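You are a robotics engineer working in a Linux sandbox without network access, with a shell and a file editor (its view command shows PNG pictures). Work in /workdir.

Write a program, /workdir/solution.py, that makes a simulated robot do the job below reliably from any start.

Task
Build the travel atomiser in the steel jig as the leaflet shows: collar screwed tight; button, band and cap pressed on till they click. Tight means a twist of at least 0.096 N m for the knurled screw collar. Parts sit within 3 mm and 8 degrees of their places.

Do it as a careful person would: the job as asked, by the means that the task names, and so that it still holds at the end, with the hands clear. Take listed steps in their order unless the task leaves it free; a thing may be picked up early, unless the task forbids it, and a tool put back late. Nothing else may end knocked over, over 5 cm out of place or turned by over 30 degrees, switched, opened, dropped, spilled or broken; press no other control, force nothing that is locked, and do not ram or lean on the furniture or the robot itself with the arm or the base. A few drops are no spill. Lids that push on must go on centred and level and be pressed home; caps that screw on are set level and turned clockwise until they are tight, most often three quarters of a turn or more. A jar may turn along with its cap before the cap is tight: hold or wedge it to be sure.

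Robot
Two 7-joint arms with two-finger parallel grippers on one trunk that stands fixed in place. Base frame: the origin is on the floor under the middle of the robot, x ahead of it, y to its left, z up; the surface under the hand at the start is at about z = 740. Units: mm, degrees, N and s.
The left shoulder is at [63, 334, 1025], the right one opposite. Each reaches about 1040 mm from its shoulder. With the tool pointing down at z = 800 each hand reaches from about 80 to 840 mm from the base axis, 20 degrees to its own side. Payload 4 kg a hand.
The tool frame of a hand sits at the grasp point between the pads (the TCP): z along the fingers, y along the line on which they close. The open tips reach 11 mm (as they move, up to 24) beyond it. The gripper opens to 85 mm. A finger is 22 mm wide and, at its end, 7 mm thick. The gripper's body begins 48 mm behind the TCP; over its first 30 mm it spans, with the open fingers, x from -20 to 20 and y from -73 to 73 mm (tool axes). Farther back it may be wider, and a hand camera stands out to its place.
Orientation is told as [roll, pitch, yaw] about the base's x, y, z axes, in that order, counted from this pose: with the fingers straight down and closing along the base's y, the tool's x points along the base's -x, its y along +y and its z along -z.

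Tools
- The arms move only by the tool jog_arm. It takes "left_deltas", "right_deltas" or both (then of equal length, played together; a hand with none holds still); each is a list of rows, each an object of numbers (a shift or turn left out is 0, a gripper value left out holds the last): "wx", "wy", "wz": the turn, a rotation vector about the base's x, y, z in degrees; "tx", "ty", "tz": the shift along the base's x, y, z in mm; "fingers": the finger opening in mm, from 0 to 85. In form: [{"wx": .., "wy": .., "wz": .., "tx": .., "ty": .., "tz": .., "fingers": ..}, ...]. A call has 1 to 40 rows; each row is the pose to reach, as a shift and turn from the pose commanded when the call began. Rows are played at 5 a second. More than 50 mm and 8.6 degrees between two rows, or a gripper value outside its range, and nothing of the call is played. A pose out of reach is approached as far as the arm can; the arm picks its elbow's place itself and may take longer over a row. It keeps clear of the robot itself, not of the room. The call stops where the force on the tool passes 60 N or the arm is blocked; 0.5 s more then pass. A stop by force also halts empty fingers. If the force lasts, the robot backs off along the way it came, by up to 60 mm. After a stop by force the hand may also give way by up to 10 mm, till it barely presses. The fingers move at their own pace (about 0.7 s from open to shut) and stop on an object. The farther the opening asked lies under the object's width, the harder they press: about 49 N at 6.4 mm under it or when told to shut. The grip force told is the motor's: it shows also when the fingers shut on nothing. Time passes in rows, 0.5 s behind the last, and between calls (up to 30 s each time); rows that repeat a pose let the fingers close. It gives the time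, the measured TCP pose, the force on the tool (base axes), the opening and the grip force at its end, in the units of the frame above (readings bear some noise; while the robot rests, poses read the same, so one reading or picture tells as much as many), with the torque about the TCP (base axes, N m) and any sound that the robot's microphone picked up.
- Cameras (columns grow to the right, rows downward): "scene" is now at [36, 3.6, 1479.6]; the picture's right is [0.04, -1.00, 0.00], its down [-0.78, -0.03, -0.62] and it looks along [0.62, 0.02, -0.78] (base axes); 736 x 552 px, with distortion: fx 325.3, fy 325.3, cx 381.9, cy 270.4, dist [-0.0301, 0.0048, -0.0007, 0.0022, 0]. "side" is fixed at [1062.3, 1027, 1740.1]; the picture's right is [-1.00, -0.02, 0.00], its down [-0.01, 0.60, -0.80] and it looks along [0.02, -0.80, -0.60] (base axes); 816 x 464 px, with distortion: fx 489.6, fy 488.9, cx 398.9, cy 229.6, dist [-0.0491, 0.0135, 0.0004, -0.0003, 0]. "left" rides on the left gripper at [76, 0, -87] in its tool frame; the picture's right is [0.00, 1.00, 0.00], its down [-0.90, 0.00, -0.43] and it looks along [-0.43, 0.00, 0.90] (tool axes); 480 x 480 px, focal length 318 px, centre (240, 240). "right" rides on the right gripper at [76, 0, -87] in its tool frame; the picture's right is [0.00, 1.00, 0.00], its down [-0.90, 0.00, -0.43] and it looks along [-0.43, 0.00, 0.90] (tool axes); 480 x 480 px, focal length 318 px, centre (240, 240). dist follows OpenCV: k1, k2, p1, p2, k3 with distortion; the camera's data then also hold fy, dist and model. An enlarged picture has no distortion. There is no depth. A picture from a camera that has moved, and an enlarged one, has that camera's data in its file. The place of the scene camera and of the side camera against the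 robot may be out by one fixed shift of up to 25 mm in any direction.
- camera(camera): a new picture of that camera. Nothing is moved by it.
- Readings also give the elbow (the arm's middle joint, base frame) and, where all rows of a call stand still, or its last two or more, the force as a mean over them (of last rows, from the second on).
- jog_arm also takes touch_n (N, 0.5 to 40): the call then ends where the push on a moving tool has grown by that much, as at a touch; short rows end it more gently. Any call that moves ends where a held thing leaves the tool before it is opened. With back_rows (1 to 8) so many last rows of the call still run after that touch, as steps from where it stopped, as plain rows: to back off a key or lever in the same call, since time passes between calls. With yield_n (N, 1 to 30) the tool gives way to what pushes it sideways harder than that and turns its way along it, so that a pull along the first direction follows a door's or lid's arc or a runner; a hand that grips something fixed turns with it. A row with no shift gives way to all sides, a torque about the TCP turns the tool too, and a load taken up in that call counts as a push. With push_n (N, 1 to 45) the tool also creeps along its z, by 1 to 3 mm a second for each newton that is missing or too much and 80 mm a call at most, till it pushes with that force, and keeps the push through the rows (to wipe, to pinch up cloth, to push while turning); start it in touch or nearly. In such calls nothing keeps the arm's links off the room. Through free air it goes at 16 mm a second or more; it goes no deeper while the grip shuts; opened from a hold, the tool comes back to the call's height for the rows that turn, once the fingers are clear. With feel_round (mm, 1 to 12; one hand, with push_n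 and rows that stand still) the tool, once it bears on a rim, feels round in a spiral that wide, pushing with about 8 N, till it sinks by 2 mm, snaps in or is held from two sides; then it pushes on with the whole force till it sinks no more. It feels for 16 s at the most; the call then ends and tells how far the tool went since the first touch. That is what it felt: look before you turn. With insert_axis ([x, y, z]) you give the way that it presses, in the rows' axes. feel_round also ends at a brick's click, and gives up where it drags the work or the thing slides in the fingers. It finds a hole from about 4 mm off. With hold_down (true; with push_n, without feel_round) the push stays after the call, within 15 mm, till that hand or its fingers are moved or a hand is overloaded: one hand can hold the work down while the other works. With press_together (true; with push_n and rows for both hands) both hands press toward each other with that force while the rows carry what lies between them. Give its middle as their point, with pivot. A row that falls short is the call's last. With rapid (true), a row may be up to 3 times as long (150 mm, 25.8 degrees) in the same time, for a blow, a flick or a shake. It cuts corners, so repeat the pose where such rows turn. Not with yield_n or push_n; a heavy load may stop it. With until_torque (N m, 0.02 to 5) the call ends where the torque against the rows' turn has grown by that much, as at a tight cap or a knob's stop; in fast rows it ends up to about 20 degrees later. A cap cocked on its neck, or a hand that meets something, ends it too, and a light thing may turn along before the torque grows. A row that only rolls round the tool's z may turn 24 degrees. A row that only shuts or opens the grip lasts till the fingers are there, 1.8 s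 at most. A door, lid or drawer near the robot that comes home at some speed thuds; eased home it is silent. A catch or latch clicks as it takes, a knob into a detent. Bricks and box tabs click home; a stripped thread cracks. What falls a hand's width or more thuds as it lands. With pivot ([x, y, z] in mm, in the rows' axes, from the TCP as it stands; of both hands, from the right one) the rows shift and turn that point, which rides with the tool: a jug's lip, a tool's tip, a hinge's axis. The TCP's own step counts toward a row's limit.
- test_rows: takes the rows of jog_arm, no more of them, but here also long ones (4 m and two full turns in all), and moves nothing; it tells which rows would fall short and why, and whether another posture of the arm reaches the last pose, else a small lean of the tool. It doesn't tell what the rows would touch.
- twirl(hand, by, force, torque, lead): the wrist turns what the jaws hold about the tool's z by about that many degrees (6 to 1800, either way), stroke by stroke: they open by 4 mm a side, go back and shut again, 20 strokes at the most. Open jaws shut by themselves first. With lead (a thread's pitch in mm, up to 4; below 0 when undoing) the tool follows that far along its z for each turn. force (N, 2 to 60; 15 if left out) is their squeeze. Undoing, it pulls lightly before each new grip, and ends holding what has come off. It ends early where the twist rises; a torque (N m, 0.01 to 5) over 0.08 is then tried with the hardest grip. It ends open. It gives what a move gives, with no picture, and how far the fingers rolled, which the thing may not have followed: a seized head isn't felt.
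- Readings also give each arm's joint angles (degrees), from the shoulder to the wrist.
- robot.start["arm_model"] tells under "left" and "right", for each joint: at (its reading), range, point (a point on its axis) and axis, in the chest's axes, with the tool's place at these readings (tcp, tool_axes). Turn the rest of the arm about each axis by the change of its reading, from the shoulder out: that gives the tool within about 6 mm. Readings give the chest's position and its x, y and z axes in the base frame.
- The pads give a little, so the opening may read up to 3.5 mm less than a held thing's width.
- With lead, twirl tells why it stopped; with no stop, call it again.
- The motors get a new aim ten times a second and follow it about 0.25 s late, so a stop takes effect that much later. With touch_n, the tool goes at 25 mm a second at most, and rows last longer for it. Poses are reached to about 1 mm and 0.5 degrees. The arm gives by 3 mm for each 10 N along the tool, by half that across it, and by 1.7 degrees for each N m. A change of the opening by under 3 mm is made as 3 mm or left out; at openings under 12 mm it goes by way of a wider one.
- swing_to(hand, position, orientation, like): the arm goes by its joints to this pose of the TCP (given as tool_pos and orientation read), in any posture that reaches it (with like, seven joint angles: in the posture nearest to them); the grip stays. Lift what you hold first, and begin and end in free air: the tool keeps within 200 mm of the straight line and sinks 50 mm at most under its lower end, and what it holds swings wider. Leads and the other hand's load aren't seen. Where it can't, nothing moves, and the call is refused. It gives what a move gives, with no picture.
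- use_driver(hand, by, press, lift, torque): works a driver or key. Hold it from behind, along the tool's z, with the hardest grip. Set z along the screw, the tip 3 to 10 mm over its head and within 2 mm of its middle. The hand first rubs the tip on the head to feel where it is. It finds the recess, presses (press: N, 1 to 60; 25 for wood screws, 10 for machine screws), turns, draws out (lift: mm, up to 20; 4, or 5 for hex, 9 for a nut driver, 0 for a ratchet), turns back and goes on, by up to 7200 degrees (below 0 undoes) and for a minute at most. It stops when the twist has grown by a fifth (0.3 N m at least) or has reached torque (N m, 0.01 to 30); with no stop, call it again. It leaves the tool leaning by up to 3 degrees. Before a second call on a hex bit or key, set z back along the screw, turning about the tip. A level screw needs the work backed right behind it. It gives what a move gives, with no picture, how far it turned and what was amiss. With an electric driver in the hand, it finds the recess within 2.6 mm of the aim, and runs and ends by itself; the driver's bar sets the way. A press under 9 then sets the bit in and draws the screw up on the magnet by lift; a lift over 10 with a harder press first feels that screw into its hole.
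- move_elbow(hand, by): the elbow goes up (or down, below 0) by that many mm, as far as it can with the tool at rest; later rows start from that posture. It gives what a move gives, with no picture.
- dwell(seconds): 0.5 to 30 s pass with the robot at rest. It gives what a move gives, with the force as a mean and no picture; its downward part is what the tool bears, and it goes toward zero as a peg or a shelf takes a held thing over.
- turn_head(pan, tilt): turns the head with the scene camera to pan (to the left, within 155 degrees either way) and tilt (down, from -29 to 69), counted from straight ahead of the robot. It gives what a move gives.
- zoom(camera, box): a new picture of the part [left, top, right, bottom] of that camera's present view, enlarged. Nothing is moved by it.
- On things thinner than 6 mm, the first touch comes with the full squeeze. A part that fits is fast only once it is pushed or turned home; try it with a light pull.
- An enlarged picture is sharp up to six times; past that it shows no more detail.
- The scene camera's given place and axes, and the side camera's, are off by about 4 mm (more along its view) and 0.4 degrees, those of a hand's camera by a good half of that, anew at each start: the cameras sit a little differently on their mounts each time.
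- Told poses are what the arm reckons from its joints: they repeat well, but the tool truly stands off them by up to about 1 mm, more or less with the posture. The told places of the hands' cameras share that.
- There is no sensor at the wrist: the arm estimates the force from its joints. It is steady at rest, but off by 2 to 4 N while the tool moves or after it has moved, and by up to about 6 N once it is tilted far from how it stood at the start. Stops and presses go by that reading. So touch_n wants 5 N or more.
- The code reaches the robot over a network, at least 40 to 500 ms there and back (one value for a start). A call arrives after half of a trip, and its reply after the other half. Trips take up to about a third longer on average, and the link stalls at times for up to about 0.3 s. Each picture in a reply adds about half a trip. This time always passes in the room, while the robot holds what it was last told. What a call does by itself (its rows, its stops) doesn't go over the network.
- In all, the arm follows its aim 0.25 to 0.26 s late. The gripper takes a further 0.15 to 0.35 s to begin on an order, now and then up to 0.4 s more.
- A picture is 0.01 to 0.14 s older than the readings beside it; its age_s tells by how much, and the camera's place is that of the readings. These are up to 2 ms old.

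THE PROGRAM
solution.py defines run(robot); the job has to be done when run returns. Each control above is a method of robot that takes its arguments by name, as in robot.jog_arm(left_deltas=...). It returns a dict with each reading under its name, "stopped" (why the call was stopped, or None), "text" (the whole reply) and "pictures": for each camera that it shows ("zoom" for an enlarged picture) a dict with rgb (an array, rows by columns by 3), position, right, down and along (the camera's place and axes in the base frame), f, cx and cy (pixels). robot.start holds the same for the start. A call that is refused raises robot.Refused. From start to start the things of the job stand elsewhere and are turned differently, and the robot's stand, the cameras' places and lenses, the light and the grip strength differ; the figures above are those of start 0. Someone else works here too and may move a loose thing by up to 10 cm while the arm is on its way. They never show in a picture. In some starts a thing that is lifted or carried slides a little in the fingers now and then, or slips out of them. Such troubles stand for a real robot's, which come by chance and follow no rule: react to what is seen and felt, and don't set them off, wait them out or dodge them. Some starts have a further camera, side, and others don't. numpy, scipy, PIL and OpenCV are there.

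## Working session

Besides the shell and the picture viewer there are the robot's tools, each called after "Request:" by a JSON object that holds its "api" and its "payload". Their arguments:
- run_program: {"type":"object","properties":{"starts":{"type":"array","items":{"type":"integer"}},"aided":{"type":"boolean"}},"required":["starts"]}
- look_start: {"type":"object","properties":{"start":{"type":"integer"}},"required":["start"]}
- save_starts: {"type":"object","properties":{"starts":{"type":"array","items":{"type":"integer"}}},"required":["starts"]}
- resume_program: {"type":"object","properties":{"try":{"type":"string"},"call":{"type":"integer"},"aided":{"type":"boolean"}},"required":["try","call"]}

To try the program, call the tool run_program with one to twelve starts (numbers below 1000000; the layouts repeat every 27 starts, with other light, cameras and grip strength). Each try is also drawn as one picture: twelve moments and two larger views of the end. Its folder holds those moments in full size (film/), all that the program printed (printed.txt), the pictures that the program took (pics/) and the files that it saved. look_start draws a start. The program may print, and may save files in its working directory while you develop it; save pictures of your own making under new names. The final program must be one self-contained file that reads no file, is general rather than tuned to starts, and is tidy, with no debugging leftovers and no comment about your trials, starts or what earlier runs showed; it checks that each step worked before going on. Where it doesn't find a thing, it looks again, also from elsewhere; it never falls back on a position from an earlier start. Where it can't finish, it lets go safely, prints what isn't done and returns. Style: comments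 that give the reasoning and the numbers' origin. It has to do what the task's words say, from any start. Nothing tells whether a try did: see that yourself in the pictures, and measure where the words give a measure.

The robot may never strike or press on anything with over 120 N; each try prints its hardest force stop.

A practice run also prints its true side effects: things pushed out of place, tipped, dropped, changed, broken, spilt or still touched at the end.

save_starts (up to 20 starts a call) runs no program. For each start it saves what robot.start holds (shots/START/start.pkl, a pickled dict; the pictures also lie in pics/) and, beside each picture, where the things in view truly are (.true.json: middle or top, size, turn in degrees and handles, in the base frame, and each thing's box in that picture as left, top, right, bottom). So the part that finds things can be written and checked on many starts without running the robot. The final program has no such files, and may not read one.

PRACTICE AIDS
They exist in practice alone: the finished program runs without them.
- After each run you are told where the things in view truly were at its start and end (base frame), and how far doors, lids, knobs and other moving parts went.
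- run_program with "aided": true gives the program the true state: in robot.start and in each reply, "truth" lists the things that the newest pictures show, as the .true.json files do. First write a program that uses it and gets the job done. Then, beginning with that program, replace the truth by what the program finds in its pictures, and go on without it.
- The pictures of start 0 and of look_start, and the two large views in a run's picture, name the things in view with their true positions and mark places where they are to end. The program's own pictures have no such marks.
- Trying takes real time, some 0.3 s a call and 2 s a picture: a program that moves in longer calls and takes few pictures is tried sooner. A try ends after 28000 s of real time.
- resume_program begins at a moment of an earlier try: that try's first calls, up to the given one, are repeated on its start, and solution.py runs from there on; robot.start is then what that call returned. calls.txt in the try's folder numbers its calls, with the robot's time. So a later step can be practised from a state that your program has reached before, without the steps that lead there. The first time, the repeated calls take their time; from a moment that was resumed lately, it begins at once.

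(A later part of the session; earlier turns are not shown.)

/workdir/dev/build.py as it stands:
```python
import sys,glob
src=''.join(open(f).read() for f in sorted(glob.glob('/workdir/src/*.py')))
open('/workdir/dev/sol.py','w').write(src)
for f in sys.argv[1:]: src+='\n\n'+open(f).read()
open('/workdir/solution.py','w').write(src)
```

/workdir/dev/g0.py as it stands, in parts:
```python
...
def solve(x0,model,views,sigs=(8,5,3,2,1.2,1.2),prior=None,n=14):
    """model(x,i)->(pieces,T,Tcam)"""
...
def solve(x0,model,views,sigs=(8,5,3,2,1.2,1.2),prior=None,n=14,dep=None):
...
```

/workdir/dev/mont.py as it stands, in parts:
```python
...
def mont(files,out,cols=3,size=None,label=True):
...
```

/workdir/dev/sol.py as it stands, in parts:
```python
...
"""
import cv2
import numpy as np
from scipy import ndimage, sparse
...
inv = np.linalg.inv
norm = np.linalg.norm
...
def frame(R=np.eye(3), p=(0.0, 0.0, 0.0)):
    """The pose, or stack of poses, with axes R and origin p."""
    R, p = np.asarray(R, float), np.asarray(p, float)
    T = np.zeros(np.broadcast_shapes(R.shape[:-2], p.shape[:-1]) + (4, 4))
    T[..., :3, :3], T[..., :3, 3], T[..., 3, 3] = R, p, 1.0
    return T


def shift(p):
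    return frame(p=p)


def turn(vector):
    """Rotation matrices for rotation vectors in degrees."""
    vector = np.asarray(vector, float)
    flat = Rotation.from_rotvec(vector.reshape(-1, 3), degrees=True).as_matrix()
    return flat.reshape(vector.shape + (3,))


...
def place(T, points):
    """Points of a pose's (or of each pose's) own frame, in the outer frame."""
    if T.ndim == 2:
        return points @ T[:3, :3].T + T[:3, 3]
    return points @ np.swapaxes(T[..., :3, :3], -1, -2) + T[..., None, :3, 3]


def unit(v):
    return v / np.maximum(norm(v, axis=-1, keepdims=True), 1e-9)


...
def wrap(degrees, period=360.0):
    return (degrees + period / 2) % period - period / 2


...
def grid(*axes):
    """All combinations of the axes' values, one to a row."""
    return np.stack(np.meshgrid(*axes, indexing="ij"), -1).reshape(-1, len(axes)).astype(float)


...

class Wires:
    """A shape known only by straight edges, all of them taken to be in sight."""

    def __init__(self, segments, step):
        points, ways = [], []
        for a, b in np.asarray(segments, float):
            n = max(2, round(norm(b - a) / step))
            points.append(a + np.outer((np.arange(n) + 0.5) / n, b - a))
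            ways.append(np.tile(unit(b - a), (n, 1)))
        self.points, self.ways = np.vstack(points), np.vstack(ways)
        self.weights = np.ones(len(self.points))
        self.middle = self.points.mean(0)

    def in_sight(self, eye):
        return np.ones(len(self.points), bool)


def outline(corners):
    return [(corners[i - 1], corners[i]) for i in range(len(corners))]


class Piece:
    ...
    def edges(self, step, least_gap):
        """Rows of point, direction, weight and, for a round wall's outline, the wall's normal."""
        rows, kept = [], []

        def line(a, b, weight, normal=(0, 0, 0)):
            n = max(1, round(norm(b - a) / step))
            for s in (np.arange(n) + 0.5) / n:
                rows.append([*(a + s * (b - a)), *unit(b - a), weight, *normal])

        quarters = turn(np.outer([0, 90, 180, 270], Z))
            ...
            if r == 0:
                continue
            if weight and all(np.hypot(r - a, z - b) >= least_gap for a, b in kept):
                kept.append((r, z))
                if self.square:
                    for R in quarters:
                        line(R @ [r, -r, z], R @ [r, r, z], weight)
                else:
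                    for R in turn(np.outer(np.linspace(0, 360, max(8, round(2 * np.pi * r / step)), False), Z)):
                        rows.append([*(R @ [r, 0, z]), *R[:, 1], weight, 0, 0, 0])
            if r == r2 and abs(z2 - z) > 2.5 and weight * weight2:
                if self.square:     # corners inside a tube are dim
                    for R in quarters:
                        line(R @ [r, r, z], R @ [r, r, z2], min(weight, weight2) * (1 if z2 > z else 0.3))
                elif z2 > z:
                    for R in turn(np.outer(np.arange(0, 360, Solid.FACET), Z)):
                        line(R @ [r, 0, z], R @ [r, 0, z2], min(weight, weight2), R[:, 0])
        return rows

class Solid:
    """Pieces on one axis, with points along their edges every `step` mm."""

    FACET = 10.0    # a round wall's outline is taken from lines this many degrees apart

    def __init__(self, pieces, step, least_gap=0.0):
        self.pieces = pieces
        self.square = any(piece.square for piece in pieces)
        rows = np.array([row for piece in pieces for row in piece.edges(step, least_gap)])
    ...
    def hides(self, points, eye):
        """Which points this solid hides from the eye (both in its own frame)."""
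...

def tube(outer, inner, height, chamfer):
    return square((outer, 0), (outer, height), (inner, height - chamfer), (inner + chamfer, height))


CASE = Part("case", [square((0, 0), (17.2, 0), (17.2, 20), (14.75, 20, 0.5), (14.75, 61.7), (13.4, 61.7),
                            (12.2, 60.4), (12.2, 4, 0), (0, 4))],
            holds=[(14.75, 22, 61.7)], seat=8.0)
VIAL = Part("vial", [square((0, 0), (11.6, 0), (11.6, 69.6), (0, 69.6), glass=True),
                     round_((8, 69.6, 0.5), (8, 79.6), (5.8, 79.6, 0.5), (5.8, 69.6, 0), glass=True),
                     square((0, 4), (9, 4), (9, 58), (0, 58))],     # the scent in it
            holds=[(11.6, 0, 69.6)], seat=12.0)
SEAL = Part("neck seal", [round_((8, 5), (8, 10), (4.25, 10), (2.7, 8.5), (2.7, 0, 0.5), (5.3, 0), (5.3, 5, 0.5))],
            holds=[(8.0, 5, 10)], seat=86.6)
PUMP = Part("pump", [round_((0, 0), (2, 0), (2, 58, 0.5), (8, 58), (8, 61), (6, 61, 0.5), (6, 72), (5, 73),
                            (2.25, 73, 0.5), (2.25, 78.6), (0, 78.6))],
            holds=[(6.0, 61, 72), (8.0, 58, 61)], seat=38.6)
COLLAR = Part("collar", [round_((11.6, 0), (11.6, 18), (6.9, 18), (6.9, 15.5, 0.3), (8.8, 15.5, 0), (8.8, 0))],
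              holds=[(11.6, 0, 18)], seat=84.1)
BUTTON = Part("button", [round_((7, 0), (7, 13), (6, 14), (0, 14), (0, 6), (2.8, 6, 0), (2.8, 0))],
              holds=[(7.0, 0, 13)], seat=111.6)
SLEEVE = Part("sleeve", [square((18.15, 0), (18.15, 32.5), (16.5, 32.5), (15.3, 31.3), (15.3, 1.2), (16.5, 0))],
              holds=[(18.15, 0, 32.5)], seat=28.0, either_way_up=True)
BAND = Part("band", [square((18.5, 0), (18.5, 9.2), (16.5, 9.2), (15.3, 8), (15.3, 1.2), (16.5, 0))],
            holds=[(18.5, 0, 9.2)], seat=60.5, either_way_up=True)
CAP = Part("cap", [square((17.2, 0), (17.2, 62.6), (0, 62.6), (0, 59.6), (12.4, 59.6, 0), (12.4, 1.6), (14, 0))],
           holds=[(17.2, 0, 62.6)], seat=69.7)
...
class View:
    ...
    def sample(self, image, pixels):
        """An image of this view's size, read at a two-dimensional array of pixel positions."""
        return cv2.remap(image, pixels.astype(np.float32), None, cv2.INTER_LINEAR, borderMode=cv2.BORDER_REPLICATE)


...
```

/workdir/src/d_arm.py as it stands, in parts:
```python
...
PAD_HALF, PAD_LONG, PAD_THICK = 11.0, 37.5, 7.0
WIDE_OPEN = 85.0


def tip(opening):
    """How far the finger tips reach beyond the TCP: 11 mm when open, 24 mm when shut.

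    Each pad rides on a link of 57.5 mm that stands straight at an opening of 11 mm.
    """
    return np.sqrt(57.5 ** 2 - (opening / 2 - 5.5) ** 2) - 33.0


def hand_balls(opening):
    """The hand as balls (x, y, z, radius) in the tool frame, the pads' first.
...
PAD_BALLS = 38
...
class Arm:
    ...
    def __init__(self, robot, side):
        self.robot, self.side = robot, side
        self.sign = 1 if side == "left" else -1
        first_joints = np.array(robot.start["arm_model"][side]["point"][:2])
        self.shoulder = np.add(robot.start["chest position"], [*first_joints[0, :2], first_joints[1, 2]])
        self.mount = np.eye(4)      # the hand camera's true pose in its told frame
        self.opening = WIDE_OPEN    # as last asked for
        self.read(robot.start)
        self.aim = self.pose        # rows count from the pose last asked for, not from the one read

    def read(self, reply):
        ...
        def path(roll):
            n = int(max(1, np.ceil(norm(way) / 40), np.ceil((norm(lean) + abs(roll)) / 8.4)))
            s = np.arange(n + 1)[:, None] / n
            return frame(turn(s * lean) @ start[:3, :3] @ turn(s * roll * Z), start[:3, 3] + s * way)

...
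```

View /workdir/tmp/a.png

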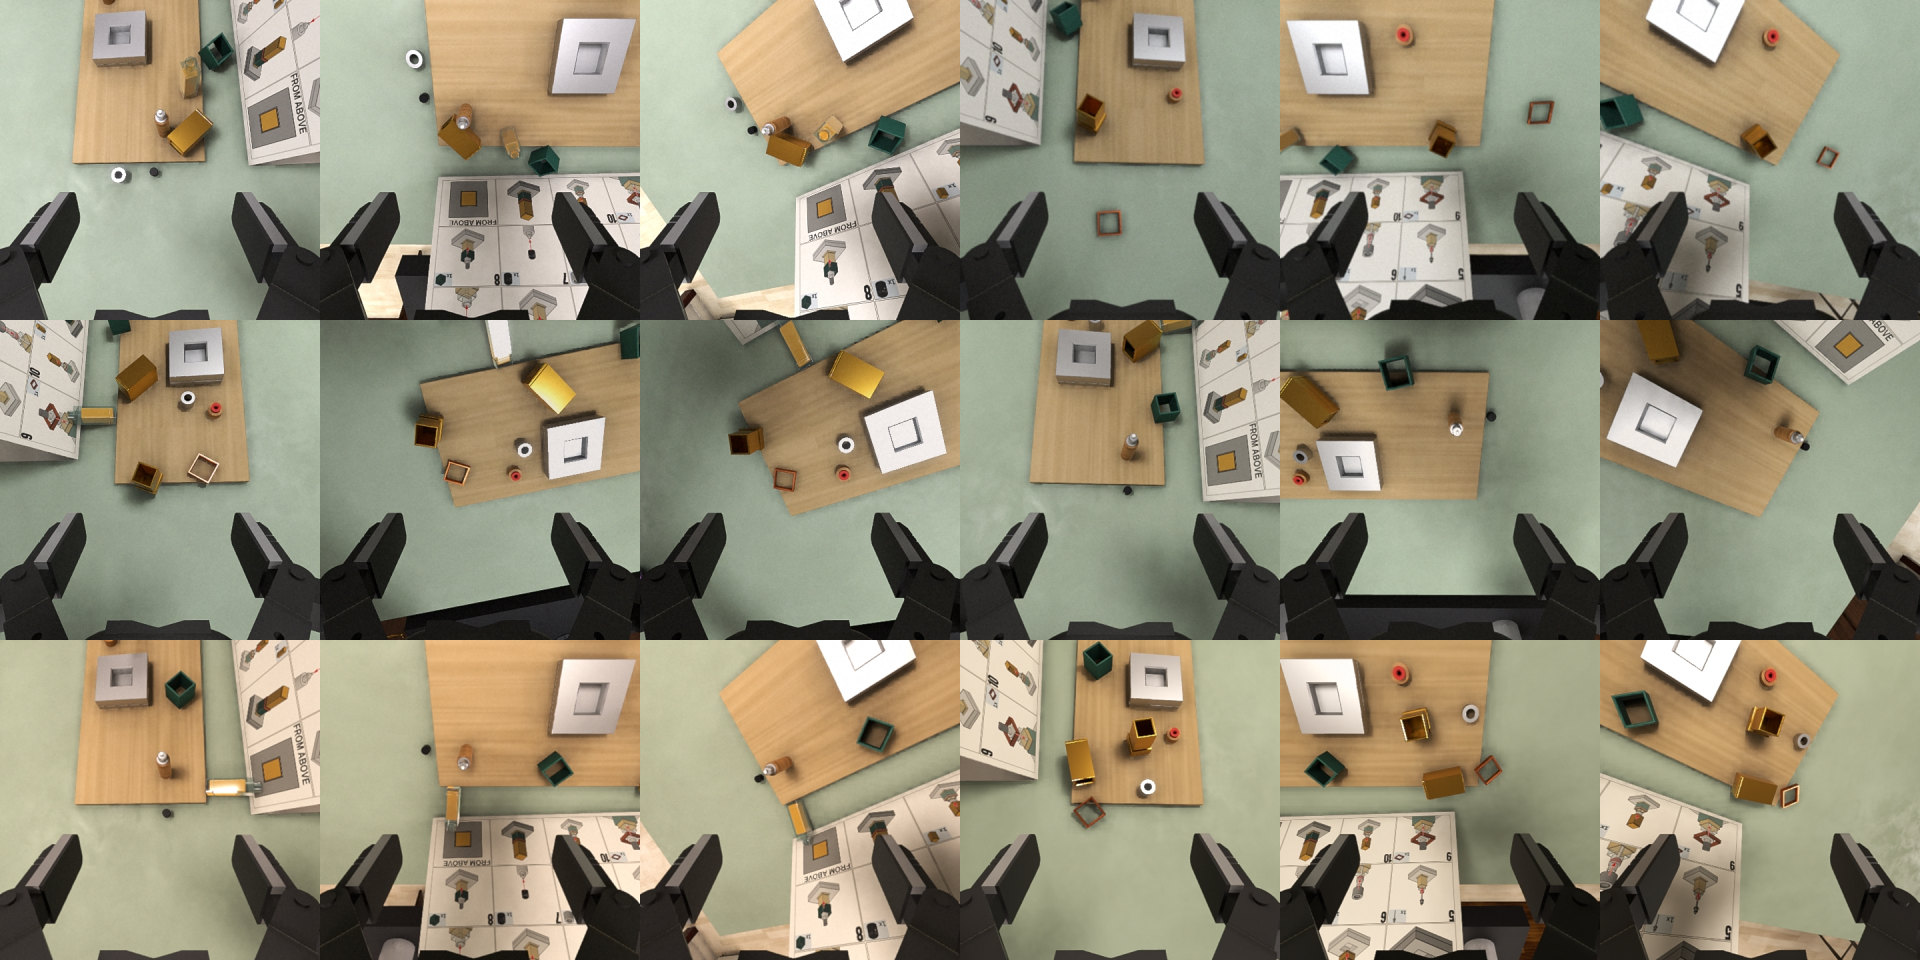

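```bash
cd /workdir
python - <<'EOF'
s=open('src/a_geometry.py').read()
a=s.index('class Wires:'); b=s.index('def outline(')
s=s[:a]+'''def sphere(count):
    """Directions spread evenly over the sphere (a Fibonacci spiral)."""
    z = 1 - (2 * np.arange(count) + 1) / count
    round_z = np.arange(count) * np.pi * (3 - np.sqrt(5))
    return np.stack([np.sqrt(1 - z * z) * np.cos(round_z), np.sqrt(1 - z * z) * np.sin(round_z), z], 1)


class Wires:
    """A shape known only by straight edges, with points along them every `step` mm."""

    SIDES = sphere(600)     # 8 degrees apart

    def __init__(self, segments, step):
        points, ways = [], []
        for a, b in np.asarray(segments, float):
            n = max(2, round(norm(b - a) / step))
            points.append(a + np.outer((np.arange(n) + 0.5) / n, b - a))
            ways.append(np.tile(unit(b - a), (n, 1)))
        self.points, self.ways = np.vstack(points), np.vstack(ways)
        self.weights = np.full(len(self.points), float(step))
        self.middle = self.points.mean(0)

    def in_sight(self, eye):
        return np.ones(len(self.points), bool)

    @cached_property
    def aspects(self):
        """From each side: the points in sight and their weights, padded to one length."""
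        weights = np.array([self.in_sight(self.middle + 250 * side) * norm(np.cross(self.ways, side), axis=1)
                            for side in self.SIDES]) * self.weights
        order = np.argsort(-weights, axis=1)[:, :(weights > 0).sum(1).max()]
        return order, np.take_along_axis(weights, order, 1)


'''+s[b:]
s=s.replace("class Solid:","class Solid(Wires):")
s=s.replace("import cv2\n","from functools import cached_property\n\nimport cv2\n")
s=s.replace("rows.append([*(a + s * (b - a)), *unit(b - a), weight, *normal])","rows.append([*(a + s * (b - a)), *unit(b - a), weight * norm(b - a) / n, *normal])")
s=s.replace('''                    for R in turn(np.outer(np.linspace(0, 360, max(8, round(2 * np.pi * r / step)), False), Z)):
                        rows.append([*(R @ [r, 0, z]), *R[:, 1], weight, 0, 0, 0])''','''                    n = max(8, round(2 * np.pi * r / step))
                    for R in turn(np.outer(np.arange(n) * 360 / n, Z)):
                        rows.append([*(R @ [r, 0, z]), *R[:, 1], weight * 2 * np.pi * r / n, 0, 0, 0])''')
s=s.replace('"""Rows of point, direction, weight and, for a round wall\'s outline, the wall\'s normal."""','"""Rows of point, direction, weight (in mm of edge) and, for a round wall\'s outline, its normal."""')
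open('src/a_geometry.py','w').write(s)

s=open('src/b_things.py').read()
a=s.index('def tube('); b=s.index('CASE = ')
s=s[:a]+s[b:]
open('src/b_things.py','w').write(s)
EOF
git init -q 2>/dev/null; mv src/d_arm.py src/c_arm.py; rm src/c_views.py
python - <<'EOF'
s=open('/workdir/src/c_arm.py').read()
s=s.replace("WIDE_OPEN = 85.0\n",'''WIDE_OPEN = 85.0

# The hand camera in the tool frame, as told: its axes are the picture's right, down and along.
HAND_CAMERA = frame(np.array([[0, 1, 0], [-0.9029, 0, -0.4299], [-0.4299, 0, 0.9029]]).T, (76, 0, -87))
HAND_F, HAND_SIZE = 318.2, 480
''')
open('/workdir/src/c_arm.py','w').write(s)
EOF
cat > src/d_views.py <<'EOF'


# ---------------------------------------------------------------------------------------------
# Pictures, and matching shapes to their edges
# ---------------------------------------------------------------------------------------------

BINS = 8    # edge directions are told apart in steps of 180 / BINS degrees


class View:
    """A hand camera's picture, with the arm's camera mount and finger opening."""

    def __init__(self, picture, arm):
        axes = np.stack([picture["right"], picture["down"], picture["along"]], 1)
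        self.told = frame(Rotation.from_matrix(axes).as_matrix(), picture["position"])
        self.tool = self.told @ inv(HAND_CAMERA)
        self.arm, self.width = arm, arm.width
        self.f, self.rgb = picture["f"], np.ascontiguousarray(picture["rgb"])
        self.centre = np.array([picture["cx"], picture["cy"]]) - 0.5    # pixel middles are whole numbers
        self.size = np.array(self.rgb.shape[1::-1])
        # In logarithms an edge is as strong in the shade as in the light; the 25 keeps the grain of dark faces down.
        self.log = cv2.GaussianBlur(np.log(self.rgb.astype(np.float32) + 25), (0, 0), 0.8)
        self.free = self.beside_hand()
        self.spread = {}

    @property
    def pose(self):
        return self.told @ self.arm.mount

    @property
    def eye(self):
        return self.pose[:3, 3]

    def pixel(self, points):
        q = place(inv(self.pose), points)
        return self.centre + self.f * q[..., :2] / np.maximum(q[..., 2:], 1.0)

    def scale(self, point):
        """Pixels to a mm at this point."""
        return self.f / max(place(inv(self.pose), point)[2], 1.0)

    def whole(self, pixels):
        """Rows and columns of the nearest pixels."""
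        p = np.clip(pixels + 0.5, 0, self.size - 1).astype(int)
        return p[..., 1], p[..., 0]

    def shows(self, points):
        return self.free[self.whole(self.pixel(points))]

    def sample(self, image, pixels):
        """An image of this view's size, read at a two-dimensional array of pixel positions."""
        return cv2.remap(image, pixels.astype(np.float32), None, cv2.INTER_LINEAR, borderMode=cv2.BORDER_REPLICATE)

    def beside_hand(self):
        """The pixels that the hand does not cover, less the picture's rim."""
        free = np.zeros(self.size[::-1], np.uint8)
        free[2:-2, 2:-2] = 1
        balls = hand_balls(self.width)
        for side in (-1, 1):
            y = side * (self.width / 2 + np.array([-0.5, PAD_THICK + 1]))
            pad = grid([-PAD_HALF - 0.5, PAD_HALF + 0.5], y, tip(self.width) + np.array([1, -PAD_LONG]))
            cv2.fillConvexPoly(free, cv2.convexHull(self.pixel(place(self.tool, pad)).astype(np.int32)), 0)
        for ball in balls[PAD_BALLS:][balls[PAD_BALLS:, 2] > -70]:
            p = place(self.tool, ball[:3])
            cv2.circle(free, tuple(map(int, self.pixel(p))), int(1.15 * ball[3] * self.scale(p)), 0, -1)
        return free > 0

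    @cached_property
    def edges(self):
        """Thin edges, from 0 to 1 by their strength, in one layer for each direction."""
        gx, gy = (cv2.Sobel(self.log, cv2.CV_32F, *order, scale=1 / 8) for order in ((1, 0), (0, 1)))
        xx, xy, yy = (cv2.GaussianBlur(p.mean(2), (0, 0), 0.6) for p in (gx * gx, gx * gy, gy * gy))
        power, across = np.hypot(xx - yy, 2 * xy), np.arctan2(2 * xy, xx - yy) / 2
        here = np.indices(power.shape)[::-1].transpose(1, 2, 0)
        step = np.stack([np.cos(across), np.sin(across)], -1)
        crest = (power >= self.sample(power, here + step)) & (power >= self.sample(power, here - step))
        # Half strength at 2.5 % a pixel: the wood's grain stays under that, the glass lies over it.
        strength = crest * power ** 2 / (power ** 2 + 0.025 ** 4)
        off = [abs(wrap(across * BINS / np.pi - b, BINS)) for b in range(BINS)]
        return np.array([strength * np.clip(2 - 1.6 * o, 0, 1) for o in off], np.float32)

    def evidence(self, slack):
        """For each direction and pixel: what speaks for an edge within `slack` pixels, or against one."""
        slack = int(np.clip(round(slack), 1, 14))
        if slack not in self.spread:
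            layers = []
            for edge in self.edges:
                layer = edge
                for d in range(1, slack + 1):
                    edge = cv2.dilate(edge, cv2.getStructuringElement((cv2.MORPH_RECT, cv2.MORPH_CROSS)[d % 2], (3, 3)))
                    layer = np.maximum(layer, edge * (1 - (d / (slack + 1)) ** 1.5))
                # Where edges crowd, as on the leaflet, finding one says less.
                layers.append(layer - 0.2 - 0.5 * cv2.blur(layer, (8 * slack + 9,) * 2))
            self.spread[slack] = (np.array(layers) * 100).astype(np.int8)
        return self.spread[slack] * self.free

    def draw(self, shape, poses):
        """For each pose, the shape's edge points in sight: pixels, direction layers and weights."""
        M = (inv(self.pose) @ poses).astype(np.float32)
        R, middle = M[:, :3, :3], place(M, shape.middle[None])
        order, weights = shape.aspects
        side = (-(middle @ R)[:, 0] @ shape.SIDES.T).argmax(1)
        q = place(M, shape.points[order[side]].astype(np.float32))
        way = shape.ways[order[side]].astype(np.float32) @ R.transpose(0, 2, 1)
        flat = q[..., :2] / np.maximum(q[..., 2:], 1.0)
        along = way[..., :2] - flat * way[..., 2:]
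        layer = np.round(np.arctan2(along[..., 0], -along[..., 1]) * (BINS / np.pi)).astype(int) % BINS
        return self.centre + self.f * flat, layer, weights[side]


def support(shape, poses, views, slack):
    """How well the pictures bear out each pose: mm of edge found within `slack` mm, less mm missed."""
    total = np.zeros(len(poses))
    for view in views:
        pixels, layer, weights = view.draw(shape, poses)
        evidence = view.evidence(slack * view.scale(place(poses[0], shape.middle)))
        total += (evidence[(layer, *view.whole(pixels))] * weights).sum(1) / 100
    return total


def sweep(shape, poses, shifts, views, slack):
    """The support of every pose under every shift.

    Over a few cm a shift only moves the shape's picture, so each pose is drawn once, and all
    the sums make one product of a sparse matrix with a dense one.
    """
    total = np.zeros((len(poses), len(shifts)), np.float32)
    middle = place(poses, shape.middle[None]).mean((0, 1))
    for view in views:
        pixels, layer, weights = view.draw(shape, poses)
        moved = np.round(view.pixel(middle + shifts) - view.pixel(middle)).astype(int)
        rim = abs(moved).max() + 1
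        evidence = np.pad(view.evidence(slack * view.scale(middle)), ((0, 0), (2 * rim,) * 2, (2 * rim,) * 2))
        at = (np.clip(pixels + 0.5, -rim, view.size + rim - 1) + 2 * rim).astype(int)
        cells, which = np.unique(np.ravel_multi_index((layer, at[..., 1], at[..., 0]), evidence.shape), return_inverse=True)
        rows = np.arange(len(poses) + 1) * weights.shape[1]
        drawn = sparse.csr_matrix((weights.astype(np.float32).ravel() / 100, which.ravel(), rows), (len(poses), len(cells)))
        total += drawn @ evidence.ravel()[cells[:, None] + moved @ [1, evidence.shape[2]]].astype(np.float32)
    return total


def nudged(poses, steps, pivot, axes=np.eye(3)):
    """Poses shifted by steps[:3] and turned by steps[3:], along the given axes, about a point of their own."""
    at = place(poses, pivot[None])[..., 0, :]
    R = turn(steps[..., 3:] @ axes.T) @ poses[..., :3, :3]
    return frame(R, at + steps[..., :3] @ axes.T - R @ pivot)


def climb(shape, poses, views, play, slacks, axes=np.eye(3), penalty=None):
    """Moves each pose uphill in support, by random steps of about `play` that shrink with the slack."""
    chance = np.random.default_rng(0)
    for slack in slacks:
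        for size in np.geomspace(1, 0.35, 5) * slack / slacks[0]:
            steps = chance.normal(size=(len(poses), 32, 6)) * (chance.random((len(poses), 32, 6)) < 0.6) * play * size
            steps[:, 0] = 0
            tried = nudged(poses[:, None], steps, shape.middle, axes)
            flat = tried.reshape(-1, 4, 4)
            score = (support(shape, flat, views, slack) - (penalty(flat) if penalty else 0)).reshape(len(poses), -1)
            poses = tried[np.arange(len(poses)), score.argmax(1)]
    order = np.argsort(-score.max(1))
    return poses[order], score.max(1)[order]


class Sighting:
    """A shape's edge points in one view, each paired with the nearest edge across it."""

    def __init__(self, view, shape, pose, slack, others=(), in_hand=False):
        points = place(pose, shape.points)
        keep = shape.in_sight(place(inv(pose), view.eye))
        pixels = view.pixel(points)
        keep &= ((pixels > 3) & (pixels < view.size - 4)).all(1) if in_hand else view.shows(points)
        for solid, at in others:
            keep[keep] = ~solid.hides(place(inv(at), points[keep]), place(inv(at), view.eye))
        self.view, self.points, pixels = view, shape.points[keep], pixels[keep]
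        self.scale = view.scale(place(pose, shape.middle))
        ways = shape.ways[keep] @ pose[:3, :3].T
        along = unit(view.pixel(points[keep] + 0.1 * ways) - pixels)
        self.normals = along[:, ::-1] * [1, -1]
        self.lengths = shape.weights[keep] * norm(np.cross(ways, unit(view.eye - points[keep])), axis=1)
        self.found, self.strengths = pixels, np.zeros(len(pixels))
        if keep.any():
            self.pair(along, max(slack * self.scale, 0.8))

    def pair(self, along, slack):
        across = np.arange(-round(5 * slack) - 3, round(5 * slack) + 4) / 2
        lines = self.found[:, None] + across[:, None] * self.normals[:, None]
        profile = np.mean([self.view.sample(self.view.log, lines + d * along[:, None]) for d in (-2, -1, 0, 1, 2)], 0)
        slope = np.sqrt(((profile[:, 2:] - profile[:, :-2]) ** 2).mean(2))
        before, here, after, across = slope[:, :-2], slope[:, 1:-1], slope[:, 2:], across[2:-2]
        strength = (here > before) * (here >= after) * here ** 4 / (here ** 4 + 0.02 ** 4)
        best = np.arange(len(here)), (strength * np.exp(-0.5 * (across / slack) ** 2)).argmax(1)
        crest = (before[best] - after[best]) / np.minimum(before[best] - 2 * here[best] + after[best], -1e-9) / 4
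        self.found = self.found + (across[best[1]] + np.clip(crest, -0.25, 0.25))[:, None] * self.normals
        self.strengths = strength[best]

    def misses(self, pose):
        """How far, in mm, the edges found lie from those of the shape at this pose."""
        return ((self.view.pixel(place(pose, self.points)) - self.found) * self.normals).sum(1) / self.scale

    def borne_out(self, pose):
        """mm of edge found within half a mm (or a pixel) of its place, and mm of edge in sight."""
        near = abs(self.misses(pose)) < max(0.5, 1 / self.scale)
        return np.array([(self.lengths * self.strengths * near).sum(), self.lengths.sum()])


def least_misses(misses, weights, doubt, x, slack):
    """A robust Gauss-Newton step on the numbers x, each of which is expected within its doubt of 0."""
    r = misses(x)
    J = np.stack([misses(x + step) - r for step in 0.01 * np.eye(len(x))], 1) / 0.01
    step, prior = np.zeros(len(x)), 1 / np.maximum(doubt, 1e-3) ** 2
    for _ in range(6):
        w = weights / (1 + ((r + J @ step) / (0.5 * slack)) ** 2)
        step = -np.linalg.solve(J.T @ (J * w[:, None]) + np.diag(prior), J.T @ (w * r) + prior * x)
    return x + step


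def fit(shape, pose, views, doubt, slacks=(1.5, 1.0, 0.7, 0.5, 0.4), axes=np.eye(3), **sight):
    """The pose near the given one that fits the edges best, and the share of its edges that bear it out."""
    def at(x):
        return nudged(pose, x, shape.middle, axes)

    x = np.zeros(6)
    for slack in slacks:
        seen = [Sighting(view, shape, at(x), slack, **sight) for view in views]
        weights = np.concatenate([s.lengths * s.strengths for s in seen]) * EDGE_WEIGHT
        x = least_misses(lambda x: np.concatenate([s.misses(at(x)) for s in seen]), weights, np.array(doubt), x, slack)
    found, in_sight = np.sum([s.borne_out(at(x)) for s in seen], 0)
    return at(x), found / max(in_sight, 30.0)


EDGE_WEIGHT = 1.0   # of a mm of edge: ten of them together fix its place to about 0.3 mm
EOF
cat > dev/data.py <<'EOF'
import pickle,glob,sys,time,json,re
sys.path.insert(0,'/workdir/dev')
from sol import *
from mont import mont
np.set_printoptions(precision=2,suppress=True,linewidth=170)
KEY={'case':CASE,'vial':VIAL,'seal':SEAL,'pump':PUMP,'collar':COLLAR,'button':BUTTON,'sleeve':SLEEVE,'band':BAND,'cap':CAP}
class FakeArm:
    def __init__(s,side): s.side=side; s.mount=np.eye(4); s.width=85.2; s.sign=1 if side=='left' else -1
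def starts(): return sorted({int(f.split('start')[1].split('/')[0]) for f in glob.glob('/workdir/runs/*/survey.pkl') if '022_' not in f})
def load(s):
    D=pickle.load(open(sorted(glob.glob(f'/workdir/runs/*_start{s}/survey.pkl'))[-1],'rb'))
    arms={h:FakeArm(h) for h in('left','right')}
    over=[View(d['pic'],arms[d['side']]) for d in D['data'] if d['tag']=='over']
    sur=[View(d['pic'],arms[d['side']]) for d in D['data'] if d['tag']=='survey']
    jig=[View(d['jig'],arms[d['side']]) for d in D['data'] if 'jig' in d]
    return arms,over,sur,jig,D['truth'],D
def overlay(v,items,sc=2,box=None):
    im=cv2.resize(v.rgb[:,:,::-1],None,fx=sc,fy=sc,interpolation=cv2.INTER_CUBIC)
    for k,(shape,T) in enumerate(items):
        vis=shape.in_sight(place(inv(T),v.eye))
        for u in (v.pixel(place(T,shape.points[vis]))+.5)*sc-.5:
            if abs(u).max()<5000: cv2.circle(im,tuple(np.round(u*8).astype(int).tolist()),6,[(255,255,0),(255,0,255),(0,0,255),(255,0,0)][k%4],-1,cv2.LINE_AA,3)
    if box is not None:
        c=v.pixel(box[0])*sc; h=box[1]*v.scale(box[0])*sc; z=160/h
        im=cv2.warpAffine(im,np.array([[z,0,160-z*c[0]],[0,z,160-z*c[1]]]),(320,320),flags=cv2.INTER_AREA)
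    return im
EOF
python dev/build.py; cd dev; python - <<'EOF'
from data import *
ims=[]
for s,i in ((0,1),(7,0),(24,0)):
    arms,over,sur,jig,truth,D=load(s); v=sur[i]
    t=time.time(); e=v.edges.max(0); print(time.time()-t)
    im=v.rgb[:,:,::-1].copy(); im[~v.free]=im[~v.free]//2+[0,0,100]
    ims+=[im,cv2.cvtColor((255-255*e).astype(np.uint8),cv2.COLOR_GRAY2BGR)]
mont(ims[0::2]+ims[1::2],'../tmp/a.png',3,560)
EOF
```

```text
0.08233046531677246
0.04385256767272949
0.04426741600036621
```

View /workdir/tmp/a.png

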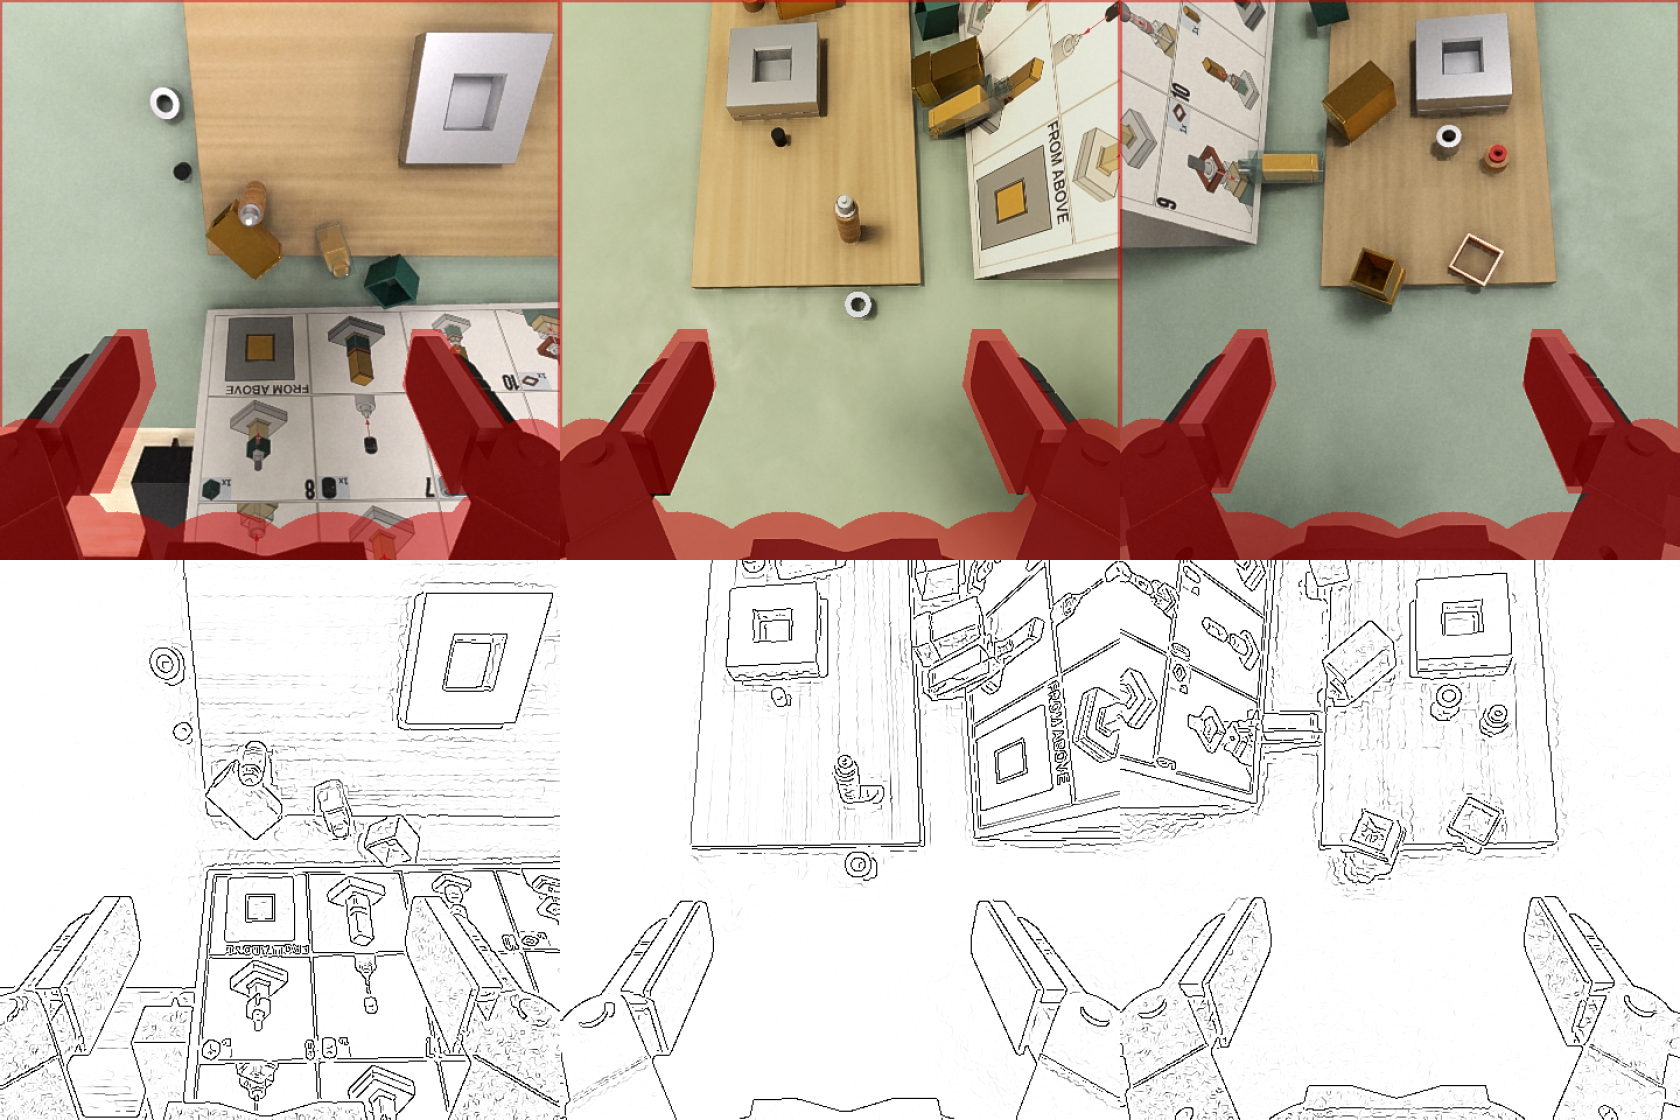

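```bash
cd /workdir && ls -la . src dev && wc -l src/*.py
```

```text
.:
total 116
drwxr-xr-x  9 agent agent  4096 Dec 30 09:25 .
drwxr-xr-x 22 root  root   4096 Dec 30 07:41 ..
drwxr-xr-x  2 agent agent  4096 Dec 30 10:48 dev
drwxr-xr-x  2 agent agent  4096 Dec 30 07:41 pics
drwxr-xr-x 35 agent agent  4096 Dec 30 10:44 runs
drwxr-xr-x 32 agent agent  4096 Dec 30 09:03 shots
-rw-r--r--  1 agent agent 35815 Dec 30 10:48 solution.py
drwxr-xr-x  2 agent agent  4096 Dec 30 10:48 src
drwxr-xr-x  3 agent agent  4096 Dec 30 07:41 start0
drwxr-xr-x  2 agent agent  4096 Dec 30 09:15 tmp
-rw-r--r--  1 agent agent 37294 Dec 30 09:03 truth.txt

dev:
total 104
drwxr-xr-x 2 agent agent  4096 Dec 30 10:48 .
drwxr-xr-x 9 agent agent  4096 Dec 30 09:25 ..
-rw-r--r-- 1 agent agent   229 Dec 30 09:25 build.py
-rw-r--r-- 1 agent agent  1631 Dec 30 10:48 data.py
-rw-r--r-- 1 agent agent  2478 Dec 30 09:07 explib.py
-rw-r--r-- 1 agent agent  1423 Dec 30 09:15 fitjig.py
-rw-r--r-- 1 agent agent  1983 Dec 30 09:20 fitpads.py
-rw-r--r-- 1 agent agent  2635 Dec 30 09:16 fitparts.py
-rw-r--r-- 1 agent agent  6295 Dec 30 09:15 g0.py
-rw-r--r-- 1 agent agent   719 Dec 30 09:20 handrect.py
-rw-r--r-- 1 agent agent   783 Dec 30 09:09 mont.py
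-rw-r--r-- 1 agent agent   457 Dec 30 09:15 mount8.pkl
-rw-r--r-- 1 agent agent  1076 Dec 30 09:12 rect.py
-rw-r--r-- 1 agent agent 35815 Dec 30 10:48 sol.py
-rw-r--r-- 1 agent agent  1436 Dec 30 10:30 x1.py
-rw-r--r-- 1 agent agent  1508 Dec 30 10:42 x2.py
-rw-r--r-- 1 agent agent  3459 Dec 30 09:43 xlib.py

src:
total 52
drwxr-xr-x 2 agent agent  4096 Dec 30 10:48 .
drwxr-xr-x 9 agent agent  4096 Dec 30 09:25 ..
-rw-r--r-- 1 agent agent 10536 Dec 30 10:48 a_geometry.py
-rw-r--r-- 1 agent agent  4063 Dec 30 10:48 b_things.py
-rw-r--r-- 1 agent agent  8896 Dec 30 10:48 c_arm.py
-rw-r--r-- 1 agent agent 12320 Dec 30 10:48 d_views.py
  247 src/a_geometry.py
   67 src/b_things.py
  174 src/c_arm.py
  231 src/d_views.py
  719 total
```

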